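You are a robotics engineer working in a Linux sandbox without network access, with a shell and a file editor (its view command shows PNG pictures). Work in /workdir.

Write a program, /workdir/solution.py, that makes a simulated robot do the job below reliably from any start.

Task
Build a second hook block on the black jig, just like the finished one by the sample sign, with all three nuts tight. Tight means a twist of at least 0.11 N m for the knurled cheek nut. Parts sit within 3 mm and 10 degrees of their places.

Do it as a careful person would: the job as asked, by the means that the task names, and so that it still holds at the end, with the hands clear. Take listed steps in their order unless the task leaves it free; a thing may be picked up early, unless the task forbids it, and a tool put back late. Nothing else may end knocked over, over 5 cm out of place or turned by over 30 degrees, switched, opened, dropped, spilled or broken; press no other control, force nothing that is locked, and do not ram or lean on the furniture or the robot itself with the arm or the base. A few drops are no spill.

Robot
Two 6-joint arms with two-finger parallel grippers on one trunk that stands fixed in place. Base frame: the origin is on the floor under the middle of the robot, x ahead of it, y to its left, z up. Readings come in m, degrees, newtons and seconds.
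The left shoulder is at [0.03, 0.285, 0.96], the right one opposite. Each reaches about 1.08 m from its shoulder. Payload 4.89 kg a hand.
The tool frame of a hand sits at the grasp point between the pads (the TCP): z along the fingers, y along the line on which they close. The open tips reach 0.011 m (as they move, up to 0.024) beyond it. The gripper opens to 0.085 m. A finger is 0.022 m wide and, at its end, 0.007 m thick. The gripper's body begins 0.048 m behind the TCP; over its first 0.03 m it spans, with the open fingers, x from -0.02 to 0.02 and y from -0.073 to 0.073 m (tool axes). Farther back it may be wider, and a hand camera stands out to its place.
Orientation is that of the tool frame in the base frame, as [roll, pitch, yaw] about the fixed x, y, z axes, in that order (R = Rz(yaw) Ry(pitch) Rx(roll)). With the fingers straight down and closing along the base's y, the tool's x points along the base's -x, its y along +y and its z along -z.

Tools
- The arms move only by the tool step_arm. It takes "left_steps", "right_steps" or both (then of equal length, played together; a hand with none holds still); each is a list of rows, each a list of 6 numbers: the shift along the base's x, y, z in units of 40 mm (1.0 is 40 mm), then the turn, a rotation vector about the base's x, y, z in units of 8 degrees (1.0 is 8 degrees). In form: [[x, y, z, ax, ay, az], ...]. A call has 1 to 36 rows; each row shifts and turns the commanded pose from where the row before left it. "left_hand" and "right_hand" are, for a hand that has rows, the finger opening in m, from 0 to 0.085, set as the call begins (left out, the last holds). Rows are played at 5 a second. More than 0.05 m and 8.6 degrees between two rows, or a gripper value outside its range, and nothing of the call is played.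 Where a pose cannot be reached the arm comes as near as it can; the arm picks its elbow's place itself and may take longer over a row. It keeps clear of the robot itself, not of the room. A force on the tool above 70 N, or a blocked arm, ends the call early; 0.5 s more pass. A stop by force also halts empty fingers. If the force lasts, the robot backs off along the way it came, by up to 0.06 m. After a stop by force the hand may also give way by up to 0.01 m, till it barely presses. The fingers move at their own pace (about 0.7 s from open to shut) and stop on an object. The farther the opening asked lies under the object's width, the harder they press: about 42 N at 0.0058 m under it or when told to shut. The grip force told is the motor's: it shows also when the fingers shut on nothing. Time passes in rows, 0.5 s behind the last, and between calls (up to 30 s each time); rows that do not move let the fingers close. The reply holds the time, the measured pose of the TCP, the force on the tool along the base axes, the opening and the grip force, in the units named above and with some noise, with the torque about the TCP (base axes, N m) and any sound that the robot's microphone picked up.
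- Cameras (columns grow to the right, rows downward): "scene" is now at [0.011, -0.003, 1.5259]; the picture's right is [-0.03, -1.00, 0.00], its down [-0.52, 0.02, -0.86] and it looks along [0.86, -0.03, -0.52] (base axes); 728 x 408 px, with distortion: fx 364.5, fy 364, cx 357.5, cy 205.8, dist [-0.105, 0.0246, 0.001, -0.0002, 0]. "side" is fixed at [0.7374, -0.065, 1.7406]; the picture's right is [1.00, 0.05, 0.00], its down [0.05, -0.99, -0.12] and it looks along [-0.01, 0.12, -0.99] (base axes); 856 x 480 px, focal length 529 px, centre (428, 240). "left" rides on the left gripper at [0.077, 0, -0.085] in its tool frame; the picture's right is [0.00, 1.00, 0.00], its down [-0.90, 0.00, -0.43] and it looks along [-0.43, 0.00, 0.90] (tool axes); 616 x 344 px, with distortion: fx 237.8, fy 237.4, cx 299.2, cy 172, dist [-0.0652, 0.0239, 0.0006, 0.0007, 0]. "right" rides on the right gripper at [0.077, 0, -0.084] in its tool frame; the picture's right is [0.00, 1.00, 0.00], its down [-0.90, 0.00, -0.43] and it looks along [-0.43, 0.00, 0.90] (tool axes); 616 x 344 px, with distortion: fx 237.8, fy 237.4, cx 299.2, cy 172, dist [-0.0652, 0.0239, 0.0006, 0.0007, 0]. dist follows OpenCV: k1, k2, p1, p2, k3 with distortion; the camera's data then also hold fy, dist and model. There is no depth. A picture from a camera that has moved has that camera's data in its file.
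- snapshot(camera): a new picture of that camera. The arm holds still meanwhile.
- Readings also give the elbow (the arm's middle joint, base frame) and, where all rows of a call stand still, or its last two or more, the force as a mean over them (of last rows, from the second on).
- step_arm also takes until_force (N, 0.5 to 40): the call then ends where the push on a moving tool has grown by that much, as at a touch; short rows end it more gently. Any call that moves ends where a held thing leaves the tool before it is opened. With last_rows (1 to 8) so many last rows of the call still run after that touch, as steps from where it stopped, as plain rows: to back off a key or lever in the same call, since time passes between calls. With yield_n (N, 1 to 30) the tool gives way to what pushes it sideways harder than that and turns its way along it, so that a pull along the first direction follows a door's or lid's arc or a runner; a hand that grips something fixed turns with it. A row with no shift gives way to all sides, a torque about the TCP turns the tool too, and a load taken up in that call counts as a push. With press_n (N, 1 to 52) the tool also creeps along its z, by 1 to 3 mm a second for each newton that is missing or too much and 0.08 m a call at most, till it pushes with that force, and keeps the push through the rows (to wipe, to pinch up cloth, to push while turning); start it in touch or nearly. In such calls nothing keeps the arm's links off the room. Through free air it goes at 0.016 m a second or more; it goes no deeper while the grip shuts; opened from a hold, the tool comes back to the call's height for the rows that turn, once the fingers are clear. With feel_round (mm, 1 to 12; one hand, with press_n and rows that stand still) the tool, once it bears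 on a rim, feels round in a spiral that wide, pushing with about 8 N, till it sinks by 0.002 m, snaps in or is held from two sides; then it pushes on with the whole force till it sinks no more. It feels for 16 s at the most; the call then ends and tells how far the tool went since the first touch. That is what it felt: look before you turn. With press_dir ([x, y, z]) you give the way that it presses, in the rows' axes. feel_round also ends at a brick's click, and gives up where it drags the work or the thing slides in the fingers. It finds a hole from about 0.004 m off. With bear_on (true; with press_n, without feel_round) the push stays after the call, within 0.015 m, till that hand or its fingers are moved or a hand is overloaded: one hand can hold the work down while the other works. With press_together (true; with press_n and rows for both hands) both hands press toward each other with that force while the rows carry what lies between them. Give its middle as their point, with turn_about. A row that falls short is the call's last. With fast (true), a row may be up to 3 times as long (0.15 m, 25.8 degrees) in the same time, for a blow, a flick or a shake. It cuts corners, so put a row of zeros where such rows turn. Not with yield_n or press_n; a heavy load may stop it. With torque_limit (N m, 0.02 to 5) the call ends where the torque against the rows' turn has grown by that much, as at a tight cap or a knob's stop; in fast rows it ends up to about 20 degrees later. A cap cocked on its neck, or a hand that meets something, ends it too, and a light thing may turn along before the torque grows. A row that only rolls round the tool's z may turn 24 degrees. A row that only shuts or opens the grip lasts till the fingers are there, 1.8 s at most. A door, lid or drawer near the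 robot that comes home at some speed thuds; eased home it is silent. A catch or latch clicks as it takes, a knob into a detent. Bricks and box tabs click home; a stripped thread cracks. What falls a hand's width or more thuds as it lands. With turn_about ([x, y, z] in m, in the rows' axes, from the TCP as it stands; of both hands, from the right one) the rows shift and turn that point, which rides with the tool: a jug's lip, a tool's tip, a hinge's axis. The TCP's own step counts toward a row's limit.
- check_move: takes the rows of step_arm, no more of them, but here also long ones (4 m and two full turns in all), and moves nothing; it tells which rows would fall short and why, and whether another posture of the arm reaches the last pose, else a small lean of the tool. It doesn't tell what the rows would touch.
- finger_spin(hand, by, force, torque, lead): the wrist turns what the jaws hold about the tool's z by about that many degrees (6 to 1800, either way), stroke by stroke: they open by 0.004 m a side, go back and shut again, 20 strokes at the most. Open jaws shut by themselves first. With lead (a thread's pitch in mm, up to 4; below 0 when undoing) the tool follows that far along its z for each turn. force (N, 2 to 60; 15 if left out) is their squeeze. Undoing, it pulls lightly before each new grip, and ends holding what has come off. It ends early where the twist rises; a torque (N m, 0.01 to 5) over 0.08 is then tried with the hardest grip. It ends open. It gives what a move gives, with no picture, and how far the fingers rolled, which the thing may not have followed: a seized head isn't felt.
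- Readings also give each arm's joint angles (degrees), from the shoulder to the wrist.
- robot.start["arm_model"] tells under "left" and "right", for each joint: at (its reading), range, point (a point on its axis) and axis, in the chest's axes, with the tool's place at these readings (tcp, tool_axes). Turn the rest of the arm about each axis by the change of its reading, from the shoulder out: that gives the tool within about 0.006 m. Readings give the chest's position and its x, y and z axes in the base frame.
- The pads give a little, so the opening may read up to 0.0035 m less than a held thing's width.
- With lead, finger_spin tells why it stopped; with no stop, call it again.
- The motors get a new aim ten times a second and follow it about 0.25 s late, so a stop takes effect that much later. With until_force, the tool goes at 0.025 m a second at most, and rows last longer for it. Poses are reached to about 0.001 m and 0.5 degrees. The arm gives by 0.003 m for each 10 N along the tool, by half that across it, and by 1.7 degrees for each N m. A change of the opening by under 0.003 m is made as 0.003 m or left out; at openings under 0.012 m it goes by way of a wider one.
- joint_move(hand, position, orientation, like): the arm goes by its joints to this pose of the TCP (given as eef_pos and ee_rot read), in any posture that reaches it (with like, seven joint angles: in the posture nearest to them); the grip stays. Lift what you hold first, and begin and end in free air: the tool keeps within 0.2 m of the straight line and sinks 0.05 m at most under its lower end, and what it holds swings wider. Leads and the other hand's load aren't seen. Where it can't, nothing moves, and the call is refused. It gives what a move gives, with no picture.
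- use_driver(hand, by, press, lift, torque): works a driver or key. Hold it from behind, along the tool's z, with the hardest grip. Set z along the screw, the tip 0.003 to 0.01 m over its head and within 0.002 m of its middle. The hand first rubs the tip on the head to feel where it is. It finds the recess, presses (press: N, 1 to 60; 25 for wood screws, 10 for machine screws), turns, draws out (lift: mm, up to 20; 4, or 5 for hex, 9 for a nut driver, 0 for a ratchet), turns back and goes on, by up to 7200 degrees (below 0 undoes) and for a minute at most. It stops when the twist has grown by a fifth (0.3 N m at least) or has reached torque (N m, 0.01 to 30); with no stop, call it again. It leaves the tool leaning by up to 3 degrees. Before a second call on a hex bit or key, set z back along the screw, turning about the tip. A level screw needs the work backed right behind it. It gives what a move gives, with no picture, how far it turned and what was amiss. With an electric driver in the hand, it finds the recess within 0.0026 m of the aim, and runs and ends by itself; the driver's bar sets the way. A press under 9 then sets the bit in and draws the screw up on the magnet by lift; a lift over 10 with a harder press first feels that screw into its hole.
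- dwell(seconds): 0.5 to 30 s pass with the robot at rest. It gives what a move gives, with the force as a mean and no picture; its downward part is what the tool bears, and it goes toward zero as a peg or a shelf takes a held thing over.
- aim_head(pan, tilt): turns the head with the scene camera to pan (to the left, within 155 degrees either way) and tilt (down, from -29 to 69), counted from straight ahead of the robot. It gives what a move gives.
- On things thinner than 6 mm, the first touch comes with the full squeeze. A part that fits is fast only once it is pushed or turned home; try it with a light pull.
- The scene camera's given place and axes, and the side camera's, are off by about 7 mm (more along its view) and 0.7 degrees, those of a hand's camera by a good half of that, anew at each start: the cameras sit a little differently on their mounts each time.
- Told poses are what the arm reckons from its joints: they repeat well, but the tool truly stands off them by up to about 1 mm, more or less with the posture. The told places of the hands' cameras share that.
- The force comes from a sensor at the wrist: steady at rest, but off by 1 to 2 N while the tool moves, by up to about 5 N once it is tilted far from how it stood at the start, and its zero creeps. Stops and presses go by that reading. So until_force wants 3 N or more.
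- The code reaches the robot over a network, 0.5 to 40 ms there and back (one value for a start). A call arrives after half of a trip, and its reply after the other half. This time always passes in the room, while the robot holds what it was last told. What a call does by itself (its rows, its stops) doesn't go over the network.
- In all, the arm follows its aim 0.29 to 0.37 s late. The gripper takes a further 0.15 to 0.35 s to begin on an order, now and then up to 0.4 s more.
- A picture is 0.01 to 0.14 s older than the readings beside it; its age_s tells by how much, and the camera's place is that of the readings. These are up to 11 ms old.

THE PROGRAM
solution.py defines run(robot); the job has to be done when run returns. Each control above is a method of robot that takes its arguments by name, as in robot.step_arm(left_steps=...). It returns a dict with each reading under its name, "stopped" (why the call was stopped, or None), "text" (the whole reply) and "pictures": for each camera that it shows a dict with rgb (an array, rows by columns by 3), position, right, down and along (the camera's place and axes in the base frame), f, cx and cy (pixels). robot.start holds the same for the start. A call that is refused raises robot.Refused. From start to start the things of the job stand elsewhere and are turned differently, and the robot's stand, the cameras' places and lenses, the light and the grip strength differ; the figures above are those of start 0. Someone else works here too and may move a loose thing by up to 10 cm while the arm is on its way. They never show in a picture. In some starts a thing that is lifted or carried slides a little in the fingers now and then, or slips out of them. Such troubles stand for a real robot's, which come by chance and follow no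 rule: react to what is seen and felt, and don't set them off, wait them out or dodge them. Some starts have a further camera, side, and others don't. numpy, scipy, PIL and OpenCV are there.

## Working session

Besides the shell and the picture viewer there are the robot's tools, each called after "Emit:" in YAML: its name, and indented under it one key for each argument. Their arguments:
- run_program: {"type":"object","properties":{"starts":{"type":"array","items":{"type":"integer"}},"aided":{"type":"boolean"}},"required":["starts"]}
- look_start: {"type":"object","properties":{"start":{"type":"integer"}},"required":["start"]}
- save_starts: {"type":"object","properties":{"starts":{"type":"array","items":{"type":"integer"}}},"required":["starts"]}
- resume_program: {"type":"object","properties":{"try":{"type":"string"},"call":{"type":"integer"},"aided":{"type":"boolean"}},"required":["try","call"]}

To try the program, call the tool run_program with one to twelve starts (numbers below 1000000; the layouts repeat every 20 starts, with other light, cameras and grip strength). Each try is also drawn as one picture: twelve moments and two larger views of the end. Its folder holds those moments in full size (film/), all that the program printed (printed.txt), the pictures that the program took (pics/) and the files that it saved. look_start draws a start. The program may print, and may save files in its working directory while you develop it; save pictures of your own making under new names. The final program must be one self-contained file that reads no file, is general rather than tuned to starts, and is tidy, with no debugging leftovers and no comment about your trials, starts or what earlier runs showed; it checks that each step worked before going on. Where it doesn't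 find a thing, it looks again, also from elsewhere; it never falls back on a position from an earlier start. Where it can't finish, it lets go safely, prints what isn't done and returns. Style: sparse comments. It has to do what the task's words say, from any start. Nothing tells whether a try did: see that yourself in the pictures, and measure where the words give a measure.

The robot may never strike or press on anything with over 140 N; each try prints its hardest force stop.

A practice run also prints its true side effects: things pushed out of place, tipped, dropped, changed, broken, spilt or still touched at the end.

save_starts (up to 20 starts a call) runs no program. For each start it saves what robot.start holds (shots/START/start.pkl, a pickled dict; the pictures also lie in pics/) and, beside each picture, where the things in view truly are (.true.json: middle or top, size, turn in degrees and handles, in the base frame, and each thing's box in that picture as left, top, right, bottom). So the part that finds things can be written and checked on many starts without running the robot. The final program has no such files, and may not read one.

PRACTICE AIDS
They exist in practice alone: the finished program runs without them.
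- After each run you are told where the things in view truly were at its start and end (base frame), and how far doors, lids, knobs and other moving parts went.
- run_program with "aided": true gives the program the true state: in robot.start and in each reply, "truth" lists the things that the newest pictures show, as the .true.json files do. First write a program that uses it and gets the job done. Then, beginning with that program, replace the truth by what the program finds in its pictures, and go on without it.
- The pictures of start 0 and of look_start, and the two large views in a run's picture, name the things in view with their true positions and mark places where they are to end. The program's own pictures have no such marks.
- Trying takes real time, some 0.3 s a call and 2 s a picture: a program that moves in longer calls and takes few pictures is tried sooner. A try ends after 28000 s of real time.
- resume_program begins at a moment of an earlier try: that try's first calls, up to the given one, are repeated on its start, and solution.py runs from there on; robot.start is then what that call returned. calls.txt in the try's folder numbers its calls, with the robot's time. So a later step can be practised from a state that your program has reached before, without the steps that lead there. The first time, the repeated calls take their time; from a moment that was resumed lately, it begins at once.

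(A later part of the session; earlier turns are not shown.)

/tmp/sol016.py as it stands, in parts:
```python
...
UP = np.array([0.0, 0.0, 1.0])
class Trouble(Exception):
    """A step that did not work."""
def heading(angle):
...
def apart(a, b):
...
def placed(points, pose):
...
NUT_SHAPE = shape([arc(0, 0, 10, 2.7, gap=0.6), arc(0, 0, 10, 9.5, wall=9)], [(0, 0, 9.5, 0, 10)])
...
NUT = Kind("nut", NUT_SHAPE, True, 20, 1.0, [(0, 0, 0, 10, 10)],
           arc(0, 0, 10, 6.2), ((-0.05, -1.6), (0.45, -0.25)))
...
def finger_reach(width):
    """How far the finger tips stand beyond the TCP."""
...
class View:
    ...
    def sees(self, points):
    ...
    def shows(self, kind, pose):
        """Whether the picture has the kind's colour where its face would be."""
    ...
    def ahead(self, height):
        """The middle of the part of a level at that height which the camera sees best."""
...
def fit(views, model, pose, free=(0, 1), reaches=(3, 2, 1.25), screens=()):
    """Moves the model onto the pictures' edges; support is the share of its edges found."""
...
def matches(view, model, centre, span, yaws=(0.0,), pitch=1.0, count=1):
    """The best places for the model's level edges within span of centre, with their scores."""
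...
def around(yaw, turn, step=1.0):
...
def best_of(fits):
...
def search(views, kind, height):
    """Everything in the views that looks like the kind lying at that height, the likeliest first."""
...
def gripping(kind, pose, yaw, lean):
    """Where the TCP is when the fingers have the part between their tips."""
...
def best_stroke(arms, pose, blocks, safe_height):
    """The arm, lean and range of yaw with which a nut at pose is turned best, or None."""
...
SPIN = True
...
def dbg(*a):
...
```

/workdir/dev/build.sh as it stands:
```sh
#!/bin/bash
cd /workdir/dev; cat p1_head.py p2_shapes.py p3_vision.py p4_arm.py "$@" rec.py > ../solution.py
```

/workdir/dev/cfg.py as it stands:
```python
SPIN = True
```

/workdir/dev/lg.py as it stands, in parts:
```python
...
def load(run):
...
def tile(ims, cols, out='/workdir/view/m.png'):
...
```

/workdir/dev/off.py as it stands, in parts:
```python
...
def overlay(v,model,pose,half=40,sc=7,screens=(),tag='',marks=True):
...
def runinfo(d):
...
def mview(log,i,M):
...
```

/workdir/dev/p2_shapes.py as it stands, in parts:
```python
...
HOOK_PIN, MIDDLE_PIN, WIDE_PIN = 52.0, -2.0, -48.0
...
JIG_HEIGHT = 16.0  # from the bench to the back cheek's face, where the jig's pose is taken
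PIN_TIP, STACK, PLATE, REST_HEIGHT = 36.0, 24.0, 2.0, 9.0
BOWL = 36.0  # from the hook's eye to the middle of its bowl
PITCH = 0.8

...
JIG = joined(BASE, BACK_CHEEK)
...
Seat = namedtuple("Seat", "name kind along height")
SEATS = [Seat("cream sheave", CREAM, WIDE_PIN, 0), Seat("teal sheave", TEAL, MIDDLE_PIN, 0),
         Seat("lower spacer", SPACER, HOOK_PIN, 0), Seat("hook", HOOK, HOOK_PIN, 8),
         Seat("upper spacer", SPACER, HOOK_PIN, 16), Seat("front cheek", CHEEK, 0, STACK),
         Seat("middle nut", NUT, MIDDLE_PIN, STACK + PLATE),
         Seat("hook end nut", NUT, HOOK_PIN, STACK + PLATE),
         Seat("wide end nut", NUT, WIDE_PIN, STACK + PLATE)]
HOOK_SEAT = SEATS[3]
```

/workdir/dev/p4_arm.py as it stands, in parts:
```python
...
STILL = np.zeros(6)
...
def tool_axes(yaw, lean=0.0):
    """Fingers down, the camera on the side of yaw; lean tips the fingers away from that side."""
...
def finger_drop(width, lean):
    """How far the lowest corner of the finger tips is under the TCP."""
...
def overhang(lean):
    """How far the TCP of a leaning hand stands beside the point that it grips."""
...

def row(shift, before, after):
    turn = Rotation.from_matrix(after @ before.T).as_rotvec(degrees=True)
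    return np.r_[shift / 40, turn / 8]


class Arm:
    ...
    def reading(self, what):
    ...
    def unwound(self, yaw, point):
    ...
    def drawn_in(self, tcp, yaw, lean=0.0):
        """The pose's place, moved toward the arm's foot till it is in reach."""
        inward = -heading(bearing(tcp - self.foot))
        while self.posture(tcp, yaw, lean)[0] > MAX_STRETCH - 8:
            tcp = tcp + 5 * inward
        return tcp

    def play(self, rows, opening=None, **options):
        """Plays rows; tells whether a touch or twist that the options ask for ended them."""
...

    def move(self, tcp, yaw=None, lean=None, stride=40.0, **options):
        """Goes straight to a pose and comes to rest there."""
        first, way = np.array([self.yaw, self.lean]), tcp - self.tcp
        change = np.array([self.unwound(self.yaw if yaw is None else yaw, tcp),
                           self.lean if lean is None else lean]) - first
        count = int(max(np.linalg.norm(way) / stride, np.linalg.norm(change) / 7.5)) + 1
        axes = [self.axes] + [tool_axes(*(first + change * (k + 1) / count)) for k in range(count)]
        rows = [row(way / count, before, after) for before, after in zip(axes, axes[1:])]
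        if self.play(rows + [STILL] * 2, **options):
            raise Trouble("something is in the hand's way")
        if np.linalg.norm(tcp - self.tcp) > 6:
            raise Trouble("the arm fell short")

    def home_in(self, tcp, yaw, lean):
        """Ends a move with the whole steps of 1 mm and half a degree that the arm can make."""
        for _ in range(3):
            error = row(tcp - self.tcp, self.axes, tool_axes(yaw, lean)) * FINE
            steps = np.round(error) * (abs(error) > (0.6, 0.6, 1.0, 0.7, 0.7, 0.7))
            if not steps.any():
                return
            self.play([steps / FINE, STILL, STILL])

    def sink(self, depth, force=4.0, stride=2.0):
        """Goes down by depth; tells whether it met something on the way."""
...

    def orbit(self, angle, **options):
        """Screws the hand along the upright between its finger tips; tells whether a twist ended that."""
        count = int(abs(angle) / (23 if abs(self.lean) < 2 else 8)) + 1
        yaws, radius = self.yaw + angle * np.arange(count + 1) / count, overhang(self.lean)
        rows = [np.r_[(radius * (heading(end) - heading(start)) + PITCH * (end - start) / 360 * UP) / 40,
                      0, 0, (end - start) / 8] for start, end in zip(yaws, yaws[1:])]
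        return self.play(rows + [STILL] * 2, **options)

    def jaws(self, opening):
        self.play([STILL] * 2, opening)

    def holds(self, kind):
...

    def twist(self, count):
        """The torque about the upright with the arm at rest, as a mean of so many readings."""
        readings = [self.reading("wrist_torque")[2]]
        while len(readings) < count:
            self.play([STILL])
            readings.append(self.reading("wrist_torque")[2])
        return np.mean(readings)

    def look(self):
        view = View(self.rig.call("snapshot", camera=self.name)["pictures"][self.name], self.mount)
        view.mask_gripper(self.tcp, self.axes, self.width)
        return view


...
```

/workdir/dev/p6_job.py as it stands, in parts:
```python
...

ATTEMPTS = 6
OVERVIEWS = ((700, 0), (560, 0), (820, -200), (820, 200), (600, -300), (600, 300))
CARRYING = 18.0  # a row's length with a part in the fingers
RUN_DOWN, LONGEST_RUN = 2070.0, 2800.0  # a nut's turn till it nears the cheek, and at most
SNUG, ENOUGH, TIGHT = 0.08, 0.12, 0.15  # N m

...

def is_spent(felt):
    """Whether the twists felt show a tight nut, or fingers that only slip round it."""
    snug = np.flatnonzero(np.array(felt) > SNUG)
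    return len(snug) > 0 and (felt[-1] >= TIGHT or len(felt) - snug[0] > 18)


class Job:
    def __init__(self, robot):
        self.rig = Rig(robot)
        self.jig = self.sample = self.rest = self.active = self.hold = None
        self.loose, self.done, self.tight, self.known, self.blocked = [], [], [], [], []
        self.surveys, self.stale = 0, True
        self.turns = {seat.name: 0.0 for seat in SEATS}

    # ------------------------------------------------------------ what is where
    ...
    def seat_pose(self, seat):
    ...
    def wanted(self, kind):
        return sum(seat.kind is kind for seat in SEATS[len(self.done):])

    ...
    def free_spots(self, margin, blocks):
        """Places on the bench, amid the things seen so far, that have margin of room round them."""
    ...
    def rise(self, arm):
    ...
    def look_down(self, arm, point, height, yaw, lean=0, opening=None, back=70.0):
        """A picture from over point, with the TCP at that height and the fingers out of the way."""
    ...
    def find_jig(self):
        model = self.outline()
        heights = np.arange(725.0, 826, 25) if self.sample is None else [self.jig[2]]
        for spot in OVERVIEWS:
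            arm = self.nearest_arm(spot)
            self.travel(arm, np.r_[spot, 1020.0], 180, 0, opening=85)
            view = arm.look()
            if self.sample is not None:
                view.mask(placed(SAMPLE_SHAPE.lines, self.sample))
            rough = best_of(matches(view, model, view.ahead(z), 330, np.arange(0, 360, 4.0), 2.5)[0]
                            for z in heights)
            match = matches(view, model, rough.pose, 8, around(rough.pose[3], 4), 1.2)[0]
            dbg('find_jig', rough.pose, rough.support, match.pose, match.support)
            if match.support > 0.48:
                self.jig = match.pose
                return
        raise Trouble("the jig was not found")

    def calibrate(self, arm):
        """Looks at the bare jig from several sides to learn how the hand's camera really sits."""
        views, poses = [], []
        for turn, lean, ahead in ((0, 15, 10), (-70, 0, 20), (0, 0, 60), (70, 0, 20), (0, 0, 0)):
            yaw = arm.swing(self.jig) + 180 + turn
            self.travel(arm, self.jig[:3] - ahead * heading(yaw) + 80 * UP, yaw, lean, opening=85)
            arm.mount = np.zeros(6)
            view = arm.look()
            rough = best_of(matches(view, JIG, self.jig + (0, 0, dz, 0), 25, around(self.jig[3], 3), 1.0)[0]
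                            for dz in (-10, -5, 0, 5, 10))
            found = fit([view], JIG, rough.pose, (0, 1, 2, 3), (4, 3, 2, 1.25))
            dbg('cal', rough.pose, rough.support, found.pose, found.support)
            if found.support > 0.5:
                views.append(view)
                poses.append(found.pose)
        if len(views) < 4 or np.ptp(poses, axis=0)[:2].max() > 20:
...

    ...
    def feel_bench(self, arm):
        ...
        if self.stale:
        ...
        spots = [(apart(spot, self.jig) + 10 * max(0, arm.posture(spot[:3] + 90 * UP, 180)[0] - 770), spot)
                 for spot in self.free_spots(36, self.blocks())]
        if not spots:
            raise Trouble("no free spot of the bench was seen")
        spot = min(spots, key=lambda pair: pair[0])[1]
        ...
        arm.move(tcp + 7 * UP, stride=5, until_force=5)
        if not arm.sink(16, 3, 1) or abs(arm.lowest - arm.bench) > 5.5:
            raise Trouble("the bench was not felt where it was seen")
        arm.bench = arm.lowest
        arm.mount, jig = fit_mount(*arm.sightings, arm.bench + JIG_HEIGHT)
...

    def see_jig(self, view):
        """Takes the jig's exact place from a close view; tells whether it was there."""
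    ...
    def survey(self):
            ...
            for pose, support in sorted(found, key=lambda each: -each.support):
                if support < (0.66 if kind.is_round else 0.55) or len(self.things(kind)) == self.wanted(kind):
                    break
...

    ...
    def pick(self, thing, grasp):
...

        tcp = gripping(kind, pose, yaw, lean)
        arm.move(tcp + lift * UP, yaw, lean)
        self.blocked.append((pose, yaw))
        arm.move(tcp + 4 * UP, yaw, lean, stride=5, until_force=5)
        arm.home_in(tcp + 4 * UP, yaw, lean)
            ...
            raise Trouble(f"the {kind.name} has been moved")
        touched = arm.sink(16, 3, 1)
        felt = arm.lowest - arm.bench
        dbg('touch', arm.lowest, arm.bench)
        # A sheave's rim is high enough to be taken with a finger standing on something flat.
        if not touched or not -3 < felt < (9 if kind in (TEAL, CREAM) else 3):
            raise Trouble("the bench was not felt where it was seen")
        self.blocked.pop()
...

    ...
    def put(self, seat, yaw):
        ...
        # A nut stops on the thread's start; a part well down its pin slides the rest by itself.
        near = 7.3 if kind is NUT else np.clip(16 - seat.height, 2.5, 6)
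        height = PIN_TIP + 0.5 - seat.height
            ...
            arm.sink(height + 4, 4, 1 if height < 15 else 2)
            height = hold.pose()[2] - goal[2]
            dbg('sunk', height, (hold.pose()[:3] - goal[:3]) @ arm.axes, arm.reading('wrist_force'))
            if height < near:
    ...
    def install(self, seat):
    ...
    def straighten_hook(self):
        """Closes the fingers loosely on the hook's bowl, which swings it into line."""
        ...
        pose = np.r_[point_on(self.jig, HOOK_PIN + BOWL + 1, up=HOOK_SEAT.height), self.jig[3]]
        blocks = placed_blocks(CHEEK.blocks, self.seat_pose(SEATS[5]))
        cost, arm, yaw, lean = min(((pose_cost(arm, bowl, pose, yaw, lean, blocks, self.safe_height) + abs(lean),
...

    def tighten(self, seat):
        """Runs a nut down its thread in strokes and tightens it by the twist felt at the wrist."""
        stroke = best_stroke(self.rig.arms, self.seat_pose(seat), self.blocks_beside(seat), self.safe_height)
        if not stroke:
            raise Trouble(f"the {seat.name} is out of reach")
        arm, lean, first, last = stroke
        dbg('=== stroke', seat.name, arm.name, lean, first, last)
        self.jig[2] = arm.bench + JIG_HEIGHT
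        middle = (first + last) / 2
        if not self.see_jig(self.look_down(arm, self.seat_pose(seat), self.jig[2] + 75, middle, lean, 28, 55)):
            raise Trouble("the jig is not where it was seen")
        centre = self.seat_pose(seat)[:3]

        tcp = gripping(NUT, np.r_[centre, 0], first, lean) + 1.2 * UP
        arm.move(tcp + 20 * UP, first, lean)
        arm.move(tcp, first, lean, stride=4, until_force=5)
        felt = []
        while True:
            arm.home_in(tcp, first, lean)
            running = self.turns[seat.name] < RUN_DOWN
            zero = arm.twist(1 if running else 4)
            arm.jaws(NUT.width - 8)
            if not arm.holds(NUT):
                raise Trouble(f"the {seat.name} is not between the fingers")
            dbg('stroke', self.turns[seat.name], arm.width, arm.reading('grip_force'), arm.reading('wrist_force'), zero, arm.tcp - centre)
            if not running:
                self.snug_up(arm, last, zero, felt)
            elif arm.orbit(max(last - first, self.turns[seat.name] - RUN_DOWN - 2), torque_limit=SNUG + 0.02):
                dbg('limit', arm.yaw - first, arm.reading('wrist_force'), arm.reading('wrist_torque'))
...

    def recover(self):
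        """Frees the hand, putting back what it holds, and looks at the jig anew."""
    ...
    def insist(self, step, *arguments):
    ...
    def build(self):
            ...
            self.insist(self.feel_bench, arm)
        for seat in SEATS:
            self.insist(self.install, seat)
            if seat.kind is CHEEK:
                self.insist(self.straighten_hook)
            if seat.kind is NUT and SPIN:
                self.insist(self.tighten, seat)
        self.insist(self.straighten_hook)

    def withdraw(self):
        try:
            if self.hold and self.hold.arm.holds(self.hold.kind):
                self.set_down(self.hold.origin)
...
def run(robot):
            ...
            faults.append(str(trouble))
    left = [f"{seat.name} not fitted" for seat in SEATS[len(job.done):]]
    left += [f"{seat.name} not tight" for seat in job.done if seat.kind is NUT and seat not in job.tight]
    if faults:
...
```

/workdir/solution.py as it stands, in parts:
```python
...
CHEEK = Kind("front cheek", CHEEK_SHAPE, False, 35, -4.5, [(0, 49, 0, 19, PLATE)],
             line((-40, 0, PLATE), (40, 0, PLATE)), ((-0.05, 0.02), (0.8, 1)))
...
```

```bash
cd /workdir; cat > /tmp/b.py <<'E'
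import sys; sys.path.insert(0,'/workdir/dev')
from off import *
d='runs/016_start41'; log=load(d); L,M=runinfo(d)
M={'left':(np.array([0.64, -0.96, 11.9, 0.11, 0.25, -0.27]),np.array([0,0,775.])),'right':(np.array([3.38, 0.01, 8.48, -0.45, -0.49, -0.05]),np.array([0,0,775.]))}
idx=[i for i in range(25,42) if log[i][0]=='snapshot']; V=[mview(log,i,M) for i in idx]
p=np.array([864.4,-111.9,759,0]); ims=[]
for i,v in zip(idx,V):
    if v.sees(placed(NUT_SHAPE.lines,p)).mean()>0.5:
        m=matches(v,NUT_SHAPE,p,5)[0]; f=fit([v],NUT_SHAPE,m.pose)
        allm=matches(v,NUT_SHAPE,v.ahead(759),190,(0.,),1,8)
        print(i,round(apart(v.eye,p)),m.pose,round(m.support,2),round(f.support,2),v.shows(NUT,m.pose),[round(float(a.support),2) for a in allm])
        ims.append(overlay(v,NUT_SHAPE,p,30,5,marks=False,tag=i))
tile(ims,4)
print([(f.pose,round(f.support,2)) for f in search(V,NUT,759.)])
E
python3 /tmp/b.py
```

```text
26 207 [ 864.4 -110.9  759.     0. ] 0.76 0.68 True [0.96, 0.79, 0.74, 0.59, 0.51, 0.5, 0.47, 0.44]
28 183 [ 864.4 -111.9  759.     0. ] 0.79 0.66 True [0.8, 0.8, 0.6, 0.5, 0.47, 0.47, 0.46, 0.45]
30 38 [ 864.4 -111.9  759.     0. ] 0.62 0.6 True [0.87, 0.86, 0.77, 0.61, 0.53, 0.52, 0.48, 0.45]
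32 100 [ 864.4 -111.9  759.     0. ] 0.97 0.65 False [0.95, 0.83, 0.72, 0.49, 0.48, 0.48, 0.47, 0.47]
35 215 [ 864.4 -112.9  759.     0. ] 0.69 0.76 True [0.78, 0.76, 0.72, 0.66, 0.64, 0.48, 0.46, 0.45]
37 222 [ 863.4 -112.9  759.     0. ] 0.85 0.82 True [0.88, 0.73, 0.56, 0.5, 0.43, 0.43, 0.43, 0.43]
[(array([ 816.54, -309.16,  759.  ,    0.  ]), np.float64(0.9)), (array([778.96, -71.19, 759.  ,   0.  ]), np.float64(0.84)), (array([ 863.94, -112.04,  759.  ,    0.  ]), np.float64(0.64)), (array([ 910.71, -291.15,  759.  ,    0.  ]), np.float64(0.49)), (array([ 906.82, -331.98,  759.  ,    0.  ]), np.float64(0.48)), (array([766.23,  66.14, 759.  ,   0.  ]), np.float64(0.46)), (array([948.98, 246.91, 759.  ,   0.  ]), np.float64(0.45)), (array([ 920.08, -203.52,  759.  ,    0.  ]), np.float64(0.43)), (array([ 911.44, -177.66,  759.  ,    0.  ]), np.float64(0.43)), (array([803.51, 266.87, 759.  ,   0.  ]), np.float64(0.41)), (array([ 932.01, -291.65,  759.  ,    0.  ]), np.float64(0.39)), (array([955.78, 245.6 , 759.  ,   0.  ]), np.float64(0.39)), (array([ 928.09, -229.78,  759.  ,    0.  ]), np.float64(0.39)), (array([ 910.08, -229.3 ,  759.  ,    0.  ]), np.float64(0.38)), (array([ 929.27, -262.56,  759.  ,    0.  ]), np.float64(0.38)), (array([ 917.74, -256.96,  759.  ,    0.  ]), np.float64(0.38)), (array([ 911.24, -254.73,  759.  ,    0.  ]), np.float64(0.32)), (array([799.16, 276.  , 759.  ,   0.  ]), np.float64(0.32)), (array([951.39, 258.35, 759.  ,   0.  ]), np.float64(0.32)), (array([ 924.44, -225.37,  759.  ,    0.  ]), np.float64(0.32)), (array([ 903.55, -226.18,  759.  ,    0.  ]), np.float64(0.32))]
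```

```bash
cd /workdir; mkdir -p dev/old/v16; cp dev/p[1-6]*.py dev/old/v16/; python3 - <<'E'
import re
def sub(f,a,b):
    s=open(f).read(); assert s.count(a)==1,(f,a,s.count(a)); open(f,'w').write(s.replace(a,b))
P2,P4,P6='dev/p2_shapes.py','dev/p4_arm.py','dev/p6_job.py'
sub(P2,'''         Seat("hook end nut", NUT, HOOK_PIN, STACK + PLATE),
         Seat("wide end nut", NUT, WIDE_PIN, STACK + PLATE)]
HOOK_SEAT = SEATS[3]''','''         Seat("wide end nut", NUT, WIDE_PIN, STACK + PLATE),
         Seat("hook end nut", NUT, HOOK_PIN, STACK + PLATE)]
HOOK_SEAT, CHEEK_SEAT, NUT_SEATS = SEATS[3], SEATS[5], SEATS[6:]''')
sub(P2,'PITCH = 0.8','NUT_HEIGHT, PITCH = 10.0, 0.8')
s=open(P4).read()
a=s.index('    def move(self'); b=s.index('    def home_in')
s=s[:a]+'''    def move(self, tcp, yaw=None, lean=None, stride=40.0, **options):
        """Goes to a pose and rests there; the way is straight unless a turn would leave the arm's reach."""
        first = np.r_[self.tcp, self.yaw, self.lean]
        last = np.r_[tcp, self.unwound(self.yaw if yaw is None else yaw, tcp), self.lean if lean is None else lean]
        way, turn = np.linalg.norm((last - first)[:3]), np.linalg.norm((last - first)[3:])
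        detour = 0.075 * turn * max(abs(first[4]), abs(last[4]))
        poses = np.linspace(first, last, int(max((way + detour) / stride, turn / 7.5)) + 2)
        for pose in poses[1:-1] if turn > 15 else ():
            pose[:3] = self.drawn_in(pose[:3], *pose[3:])
        axes = [self.axes] + [tool_axes(*pose[3:]) for pose in poses[1:]]
        rows = list(map(row, np.diff(poses[:, :3], axis=0), axes, axes[1:]))
        if self.play(rows + [STILL] * 2, **options):
            raise Trouble("something is in the hand's way")
        if np.linalg.norm(tcp - self.tcp) > 6:
            raise Trouble("the arm fell short")

'''+s[b:]
a=s.index('    def orbit(self'); b=s.index('    def jaws')
s=s[:a]+'''    def orbit(self, angle, radius, **options):
        """Screws the hand along an upright radius behind the TCP; tells whether a twist ended that."""
        count = int(abs(angle) / (23 if abs(self.lean) < 2 else 8)) + 1
        yaws = self.yaw + angle * np.arange(count + 1) / count
        rows = [np.r_[(radius * (heading(end) - heading(start)) + PITCH * (end - start) / 360 * UP) / 40,
                      0, 0, (end - start) / 8] for start, end in zip(yaws, yaws[1:])]
        return self.play(rows + [STILL] * 2, **options)

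'''+s[b:]
a=s.index('    def twist(self'); b=s.index('    def look(self')
s=s[:a]+'''    def twist(self, centre, count=1):
        """The torque about the upright through centre with the arm at rest, as a mean of so many readings."""
        readings = []
        for index in range(count):
            if index:
                self.play([STILL])
            lever = (self.tcp - centre) / 1000
            readings.append((self.reading("wrist_torque") + np.cross(lever, self.reading("wrist_force")))[2])
        return np.mean(readings)

'''+s[b:]
s=s.replace("tcp = tcp + 5 * inward","tcp = tcp + 2 * inward")
s=s.replace('''def row(shift''','''def corner_offset(lean):
    """How far the TCP of a leaning hand stands beside the lowest edge of its nearly shut fingers."""
    return finger_reach(0) * np.sin(np.radians(lean)) - 11 * np.cos(np.radians(lean)) * np.sign(lean)


def row(shift''')
open(P4,'w').write(s)

s=open(P6).read()
a=s.index('    def tighten(self'); b=s.index('    def recover')
s=s[:a]+'''    def tighten(self, seat):
        """Runs a nut down its thread between the fingers and tightens it under their tips."""
        blocks = [block for block in self.blocks() if apart(block, self.seat_pose(seat)) > 1 or block[5] > 12]
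        stroke = best_stroke(self.rig.arms, self.seat_pose(seat), blocks, self.safe_height)
        if not stroke:
            raise Trouble(f"the {seat.name} is out of reach")
        arm, lean, first, last = stroke
        dbg('=== stroke', seat.name, arm.name, lean, first, last)
        self.jig[2] = arm.bench + JIG_HEIGHT
        view = self.look_down(arm, self.seat_pose(seat), self.jig[2] + 75, (first + last) / 2, lean, 12, 55)
        if not self.see_jig(view):
            raise Trouble("the jig is not where it was seen")
        centre = self.seat_pose(seat)[:3]
        for _ in range(4):
            zero, gap = touch_nut(stroke, centre)
            if gap < -3:
                raise Trouble(f"the {seat.name} is not on its pin")
            twist = press_nut(stroke, centre, zero) if gap < 1.5 else 0.0
            arm.play([np.r_[UP * 9 / 40, 0, 0, 0]] * 2 + [STILL] * 2)
            dbg('zero after', arm.twist(centre, 2) - zero)
            if twist > ENOUGH:
                print(seat.name, round(twist, 3))  # dbg
                self.tight.add(seat.name)
                return self.rise(arm)
            run_nut_down(stroke, centre, 360 * max(gap, 0.2) / PITCH + 300)
        raise Trouble(f"the {seat.name} does not get tight")

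'''+s[b:]
a=s.index('def is_spent'); b=s.index('class Job')
s=s[:a]+'''def touch_nut(stroke, centre):
    """Sets the finger tips on a nut; gives the twist read in free air and the nut's height over its seat."""
    arm, lean, first, _ = stroke
    tcp = centre + (NUT_HEIGHT + 9 + finger_drop(12, lean)) * UP + corner_offset(lean) * heading(first)
    arm.move(tcp + 4 * UP, first, lean, stride=20, opening=12)
    arm.move(tcp, first, lean, stride=4, until_force=5)
    arm.home_in(tcp, first, lean)
    zero = arm.twist(centre, 4)
    arm.sink(14, 4, 1)
    dbg('nut top', arm.lowest - centre[2] - NUT_HEIGHT, arm.tcp - tcp, arm.reading('wrist_force'), zero)
    return zero, arm.lowest - centre[2] - NUT_HEIGHT


def press_nut(stroke, centre, zero):
    """Turns a nut by the tips that bear on it, which twists harder than a grip; gives the twist reached."""
    arm, lean, _, last = stroke
    felt = [0.0]
    while felt[-1] < TIGHT and arm.yaw > last + 7:
        resisted = sum(twist > SNUG for twist in felt)
        if resisted > 12 or len(felt) > 10 and max(felt) < SNUG / 2:
            break
        way = arm.axes[:, 2] - UP
        arm.orbit(-7.5, corner_offset(lean), press_n=min(24 + 2 * resisted, 40),
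                  press_dir=(way / np.linalg.norm(way)).tolist())
        felt.append(arm.twist(centre, 3 if arm.twist(centre) - zero > ENOUGH - 0.02 else 1) - zero)
        dbg('press', felt[-1] * 10, arm.reading('wrist_force'), arm.tcp - centre)
    return max(felt)


def run_nut_down(stroke, centre, angle):
    """Turns a nut between the fingers by angle, stroke by stroke, or till it bears on the cheek."""
    arm, lean, first, last = stroke
    tcp = gripping(NUT, np.r_[centre, 0], first, lean) + 1.2 * UP
    arm.move(tcp + 20 * UP, first, lean, opening=NUT.width + 8)
    arm.move(tcp, first, lean, stride=4, until_force=5)
    for left in np.arange(angle, 0, last - first):
        arm.orbit(first - arm.yaw, overhang(lean))
        arm.home_in(tcp, first, lean)
        zero = arm.twist(centre)
        arm.jaws(NUT.width - 8)
        if not arm.holds(NUT):
            raise Trouble("the nut is not between the fingers")
        stopped = arm.orbit(max(last - first, -left), overhang(lean), torque_limit=ENOUGH)
        snug = stopped or arm.twist(centre) - zero > SNUG
        dbg('stroke', left, arm.yaw - first, stopped, (arm.twist(centre) - zero) * 10, arm.width, arm.reading('grip_force'), arm.reading('wrist_force'), arm.tcp - centre)
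        arm.jaws(NUT.width + 8)
        if snug and left < 1000:
            break
    arm.move(arm.tcp + 20 * UP)


'''+s[b:]
s=s.replace('''RUN_DOWN, LONGEST_RUN = 2070.0, 2800.0  # a nut's turn till it nears the cheek, and at most
SNUG, ENOUGH, TIGHT = 0.08, 0.12, 0.15  # N m''','''SNUG, ENOUGH, TIGHT = 0.07, 0.15, 0.2  # a nut's twist in N m: on the cheek, accepted, aimed at''')
s=s.replace('''        self.loose, self.done, self.tight, self.known, self.blocked = [], [], [], [], []
        self.surveys, self.stale = 0, True
        self.turns = {seat.name: 0.0 for seat in SEATS}
''','''        self.loose, self.done, self.known, self.blocked, self.touches = [], [], [], [], []
        self.tight, self.surveys, self.stale = set(), 0, True
''')
s=s.replace("self.seat_pose(SEATS[5])","self.seat_pose(CHEEK_SEAT)")
s=s.replace("if seat.kind is NUT and seat not in job.tight]","if seat.kind is NUT and seat.name not in job.tight]")
s=s.replace('''                self.insist(self.tighten, seat)
        self.insist(self.straighten_hook)''','''                self.insist(self.tighten, seat)
        for seat in NUT_SEATS[:-1]:
            if not SPIN: break  # dbg
            self.tight.remove(seat.name)
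            self.insist(self.tighten, seat)
        self.insist(self.straighten_hook)''')
open(P6,'w').write(s)
sub(P6,'''                 for spot in self.free_spots(36, self.blocks())]
''','''                 for spot in self.free_spots(36, self.blocks())
                 if all(apart(spot, touch) > 30 for touch in self.touches)]
''')
sub(P6,'''        if not arm.sink(16, 3, 1) or abs(arm.lowest - arm.bench) > 5.5:
            raise Trouble("the bench was not felt where it was seen")
''','''        touched = arm.sink(16, 3, 1)
        known = abs(arm.lowest - arm.bench) < 2 or any(abs(arm.lowest - touch[2]) < 1 for touch in self.touches)
        self.touches.append(np.r_[spot[:2], arm.lowest])
        if not (touched and known):
            raise Trouble("the bench was not felt where it was seen")
''')
sub(P6,"(0.66 if kind.is_round else 0.55)","(0.6 if kind.is_round else 0.55)")
sub(P6,'''        near = 7.3 if kind is NUT else np.clip(16 - seat.height, 2.5, 6)''','''        near = 7.3 if kind is NUT else 2.5 if seat.height else 6''')
sub(P6,'''            height = hold.pose()[2] - goal[2]
            dbg('sunk\'''','''            height = hold.pose()[2] - goal[2]
            if near < height < PIN_TIP - 4 - seat.height:
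                dbg('firm from', height, arm.reading('wrist_force'))
                arm.sink(height + 3, 10, 1)
                height = hold.pose()[2] - goal[2]
            dbg('sunk\'''')
sub(P6,'''        tcp = gripping(kind, pose, yaw, lean)
        arm.move(tcp + lift * UP, yaw, lean)
''','''        tcp = gripping(kind, pose, yaw, lean)
        tcp[2] = max(tcp[2], arm.bench + finger_drop(kind.width, lean) + 0.3)
        arm.move(tcp + lift * UP, yaw, lean)
''')
E
cat > /tmp/b.py <<'E'
import sys,glob; sys.path.insert(0,'/workdir/dev')
from off import *
import time
for d in sorted(glob.glob('/workdir/runs/01[56]*')):
    log=load(d); L,M=runinfo(d); true=[m[1] for m in M.values()][0]
    i=[i for i in range(9) if log[i][0]=='snapshot'][0]; v=view(log,i); t=time.time()
    R=[matches(v,JIG,v.ahead(z),330,np.arange(0,360,4.0),2.5)[0] for z in np.arange(725.0,826,25)]
    rough=best_of(R)
    out=[]
    for dz in range(-30,31,10):
        p=rough.pose[:3]+(rough.pose[:3]-v.eye)/(rough.pose[2]-v.eye[2])*dz
        m=matches(v,JIG,p,8,around(rough.pose[3],4),1.2)[0]; out.append(m)
    b=best_of(out)
    print(d[-7:],(rough.pose-true).round(),round(float(rough.support),2),(b.pose-true).round(),round(float(b.support),2),[round(float(m.support),2) for m in out],round(time.time()-t,1))
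E
python3 /tmp/b.py
```

```text
start20 [ 6. -3.  2. -2.] 0.51 [-3. -1. 12.  0.] 0.59 [0.42, 0.48, 0.48, 0.57, 0.59, 0.36, 0.37] 9.7
start21 [ 2. -1.  1. -2.] 0.53 [ 2. -1.  1.  0.] 0.56 [0.4, 0.42, 0.48, 0.56, 0.38, 0.32, 0.33] 9.7
start26 [ 4. -5.  0. -1.] 0.57 [-0. -2. 10. -0.] 0.65 [0.38, 0.46, 0.47, 0.57, 0.65, 0.43, 0.41] 9.3
start28 [ 1.  1. -0.  3.] 0.58 [ 1.  1. -0.  1.] 0.65 [0.45, 0.5, 0.58, 0.65, 0.46, 0.4, 0.4] 9.5
start31 [-4. -4. -0. -1.] 0.79 [-3. -4. -0. -1.] 0.81 [0.44, 0.51, 0.65, 0.81, 0.69, 0.49, 0.42] 9.0
start32 [-1. -4. -1. -1.] 0.7 [-2. -4.  9. -0.] 0.75 [0.33, 0.4, 0.52, 0.72, 0.75, 0.51, 0.41] 9.3
start40 [ 21.  -6. -26.   2.] 0.54 [-3. -5.  4.  0.] 0.63 [0.35, 0.43, 0.46, 0.52, 0.51, 0.55, 0.63] 9.1
start41 [ 8. -4. -1. -2.] 0.53 [-2. -3.  9.  0.] 0.67 [0.37, 0.44, 0.48, 0.52, 0.67, 0.52, 0.35] 9.0
start42 [ 3. -2. -1. -1.] 0.59 [ 2. -0. -1. -0.] 0.74 [0.41, 0.49, 0.56, 0.74, 0.62, 0.45, 0.4] 9.1
start43 [-3. -1. -1. -1.] 0.64 [-5. -1. -1.  1.] 0.72 [0.48, 0.52, 0.64, 0.72, 0.44, 0.42, 0.4] 9.0
start44 [-3.  0. -0. -1.] 0.6 [-3.  2. -0. -0.] 0.64 [0.46, 0.49, 0.58, 0.64, 0.44, 0.37, 0.35] 8.9
start47 [ 1. -4. -1. -1.] 0.72 [ 1. -6. -1. -0.] 0.79 [0.46, 0.53, 0.71, 0.79, 0.64, 0.51, 0.42] 8.8
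start53 [ 3. -6. -1.  2.] 0.59 [ 3. -5. -1. -0.] 0.7 [0.52, 0.54, 0.64, 0.7, 0.5, 0.41, 0.39] 8.8
start58 [ 5. -1. -1. -1.] 0.61 [ 6.  0. -1. -0.] 0.71 [0.43, 0.48, 0.56, 0.71, 0.51, 0.41, 0.41] 8.6
```

```bash
cd /workdir; python3 - <<'E'
def sub(f,a,b):
    s=open(f).read(); assert s.count(a)==1,(f,a,s.count(a)); open(f,'w').write(s.replace(a,b))
P6='dev/p6_job.py'
sub(P6,'''        heights = np.arange(725.0, 826, 25) if self.sample is None else [self.jig[2]]
''','''        height, doubt = (775.0, 50) if self.sample is None else (self.jig[2], 0)
''')
sub(P6,'''                            for z in heights)
            match = matches(view, model, rough.pose, 8, around(rough.pose[3], 4), 1.2)[0]
''','''                            for z in around(height, doubt, 25))
            sight = (rough.pose[:3] - view.eye) / (rough.pose[2] - view.eye[2])
            match = best_of(matches(view, model, rough.pose[:3] + up * sight, 8, around(rough.pose[3], 4), 1.2)[0]
                            for up in around(0, 0.72 * doubt, 6))
''')
sub(P6,"for dz in (-10, -5, 0, 5, 10))","for dz in around(0, 15, 5))")
sub(P6,"return sum(seat.kind is kind for seat in SEATS[len(self.done):])","return sum(seat.kind is kind and seat not in self.done for seat in SEATS)")
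sub(P6,'''            if gap < -3:
''','''            if gap < -3:
                self.done.remove(seat)
''')
sub(P6,'''        for seat in SEATS:
            self.insist(self.install, seat)
            if seat.kind is CHEEK:
                self.insist(self.straighten_hook)
            if seat.kind is NUT and SPIN:
                self.insist(self.tighten, seat)
        for seat in NUT_SEATS[:-1]:
            if not SPIN: break  # dbg
            self.tight.remove(seat.name)
            self.insist(self.tighten, seat)
''','''        for seat in SEATS + NUT_SEATS[:-1]:
            self.insist(self.complete, seat)
''')
sub(P6,'''    def recover(self):''','''    def complete(self, seat):
        self.tight.discard(seat.name)
        if seat not in self.done:
            self.install(seat)
        if seat.kind is CHEEK:
            self.straighten_hook()
        if seat.kind is NUT and SPIN:
            self.tighten(seat)

    def recover(self):''')
sub(P6,'ATTEMPTS = 6','ATTEMPTS = 7')
sub(P6,'for seat in SEATS[len(job.done):]]','for seat in SEATS if seat not in job.done]')
E
dev/build.sh p5_plan.py p6_job.py cfg.py
cat > /tmp/fake.py <<'E'
import sys,pickle; sys.path.insert(0,'/workdir')
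import solution; from solution import *
solution.dbg=lambda *a:print(*[np.round(x,2) if isinstance(x,(np.ndarray,float)) else x for x in a]) if a[0] not in('stroke',) else 0
class R:
    Refused=KeyError
    def __init__(s): s.start=pickle.load(open('/workdir/shots/1/start.pkl','rb')); s.s=dict(s.start); s.floor=0; s.n=0; s.tw=0
    def step_arm(s,**k):
        a='left' if 'left_steps' in k else 'right'; rows=np.array(k[a+'_steps']); s.n+=1
        assert len(rows)<=36 and np.linalg.norm(rows[:,:3],axis=1).max()<=1.25, rows
        p=np.array(s.s[a+'_eef_pos'])*1000; Rm=Rotation.from_euler('xyz',s.s[a+'_ee_rot'],degrees=True); st=None
        if a+'_hand' in k:
            w=k[a+'_hand']; g=w<.02 and p[2]<832
            s.s[a+'_width']=.02 if g else w; s.s[a+'_grip_force']=20*g
        for r in rows:
            t=np.linalg.norm(r[3:])*8
            assert t<=8.6 or (t<=24 and abs(Rm.as_matrix()[2,2])>0.999),r
            p=p+r[:3]*40; Rm=Rotation.from_rotvec(r[3:]*8,degrees=True)*Rm
            if s.s[a+'_grip_force']: s.floor=max(836.3,s.floor+r[5]*8/360*.8)
            if 'until_force' in k and s.s[a+'_width']<.013 and p[2]<s.floor: p[2]=s.floor; st='touch'; break
        s.tw=s.tw+.03 if 'press_n' in k else s.tw*(abs(rows).sum()==0)
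        s.s[a+'_wrist_torque']=[0,0,s.tw]; s.s[a+'_eef_pos']=p/1000; s.s[a+'_ee_rot']=Rm.as_euler('xyz',degrees=True); s.s['stopped']=st
        return dict(s.s)
for jig in ([930,-17,776,270.],[680,-68,776,225.]):
    r=R(); j=Job(r); j.jig=np.array(jig); j.done=list(SEATS); j.see_jig=lambda v:True
    for a in j.rig.arms: a.bench=760.; a.look=lambda:0
    r.floor=841.; j.tighten(SEATS[6]); print(r.n)
a=j.rig.left; a.move(np.array([769.7,174,849]),111,-32); a.move(np.array([895.,46,849]),291,-32,18); print(a.tcp,a.yaw)
E
python3 /tmp/fake.py; python3 /tmp/a.py
```

```text
=== stroke middle nut right 20 256.94 156.94
nut top 2.06 [ 0.    0.   -6.94] [0. 0. 0.] 0.0
zero after 0.0
nut top -0.67 [ 0.    0.   -9.67] [0. 0. 0.] 0.0
press 0.3 [0. 0. 0.] [ 0.71  1.9  36.26]
press 0.6 [0. 0. 0.] [ 0.95  1.79 36.24]
press 0.9 [0. 0. 0.] [ 1.18  1.65 36.22]
press 1.2 [0. 0. 0.] [ 1.38  1.48 36.21]
press 1.5 [0. 0. 0.] [ 1.56  1.29 36.19]
press 1.8 [0. 0. 0.] [ 1.72  1.07 36.17]
press 2.1 [0. 0. 0.] [ 1.84  0.84 36.16]
zero after 0.0
middle nut 0.21
86
=== stroke middle nut left 0 311.71 -8.29
nut top 4.7 [ 0.   0.  -4.3] [0. 0. 0.] 0.0
zero after 0.0
nut top 0.0 [ 0.  0. -9.] [0. 0. 0.] 0.0
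press 0.3 [0. 0. 0.] [ 0.    0.   34.28]
press 0.6 [0. 0. 0.] [ 0.    0.   34.27]
press 0.9 [0. 0. 0.] [ 0.    0.   34.25]
press 1.2 [0. 0. 0.] [ 0.    0.   34.23]
press 1.5 [0. 0. 0.] [ 0.    0.   34.22]
press 1.8 [0. 0. 0.] [ 0.   0.  34.2]
press 2.1 [0. 0. 0.] [ 0.    0.   34.18]
zero after 0.0
middle nut 0.21
66
[895.  46. 849.] 291.0Traceback (most recent call last):
  File "/tmp/a.py", line 29, in <module>
    k=best_stroke(j.rig.arms, j.seat_pose(seat), j.blocks_beside(seat), j.safe_height); out.append(f'<{k.arm.name[0]}{k.lean}:{k.first-k.last:.0f}>')
                                                 ^^^^^^^^^^^^^^^
AttributeError: 'Job' object has no attribute 'blocks_beside'
```

```bash
cd /workdir; sed -i 's/j.blocks_beside(seat)/[b for b in j.blocks() if apart(b,j.seat_pose(seat))>1 or b[5]>12]/' /tmp/a.py; python3 /tmp/a.py
```

```text
0 l8/180 l16/165 r8/210 r0/233 r16/225 r0/287 r0/195 <r0:320> r8/180 <r5:152> r0/240 <r0:320> 2.9
1 l16/180 l16/165 r8/195 l-32/111 l24/165 r32/278 r16/195 <r20:100> l16/150 <l20:112> r8/180 <r15:120> 3.8
2 l0/165 l8/165 l0/180 l0/181 l8/180 r0/246 l0/150 <l0:320> l0/150 <l0:320> r0/240 <r0:320> 2.5
3 r0/195 l16/165 l0/165 r0/222 l0/165 r0/230 r0/195 <r0:320> r0/195 <r0:320> r0/165 <r0:320> 2.7
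4 l0/165 l0/165 r0/195 l0/239 l0/180 r0/226 l0/150 <l0:320> r0/195 <l0:320> r0/195 <r0:320> 2.7
5 l0/180 l0/180 r0/195 l0/180 l0/180 r0/219 l0/150 <l0:320> r0/195 <l0:320> r0/195 <r0:320> 2.8
7 l0/180 l0/180 l0/180 l0/120 l0/195 l0/229 l0/165 <l0:320> l0/165 <l0:320> r0/210 <l0:320> 2.7
9 l0/165 l0/180 l0/180 l0/84 l0/180 r0/216 r0/210 <l0:320> r0/210 <l0:320> l0/150 <l0:320> 2.8
10 l0/165 l0/180 r0/210 l0/128 l0/180 r0/209 l0/150 <l0:320> l0/150 <l0:320> l0/150 <l0:320> 2.8
11 l0/180 l0/165 r0/210 l0/185 l0/180 r0/230 r0/210 <l0:320> r0/210 <l0:320> l0/150 <l0:320> 2.9
12 l0/180 l0/180 r0/210 l0/187 l0/180 r0/227 r0/210 <l0:320> l0/150 <l0:320> l0/150 <l0:320> 3.0
13 l0/180 l0/180 l0/180 l0/156 l0/165 l0/87 l0/165 <l0:320> l0/165 <l0:320> r0/195 <l0:320> 2.4
14 l0/180 l0/180 l0/180 l0/163 l0/165 r0/229 l0/150 <l0:320> r0/210 <l0:320> r0/195 <l0:320> 2.8
15 l0/180 l0/180 r0/210 l0/125 l0/180 r0/230 r0/210 <l0:320> r0/210 <l0:320> r0/210 <l0:320> 2.5
16 l8/165 l16/165 r0/195 l0/211 l0/180 r0/241 r0/195 <l0:320> l0/150 <l0:320> r0/195 <r0:320> 2.9
17 r0/210 l0/195 l0/180 l0/242 l0/180 l0/231 r0/210 <l0:320> l0/165 <l0:320> r0/210 <l0:320> 2.9
18 l8/150 l32/165 staged l0/165 r0/210 r0/91 l8/165 r0/235 r0/195 <r0:320> r0/195 <r0:320> r0/195 <r0:320> 3.2
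19 r0/210 l0/180 r0/210 l0/146 l0/180 r0/212 r0/210 <l0:320> l0/165 <l0:320> r0/195 <l0:320> 2.8
```

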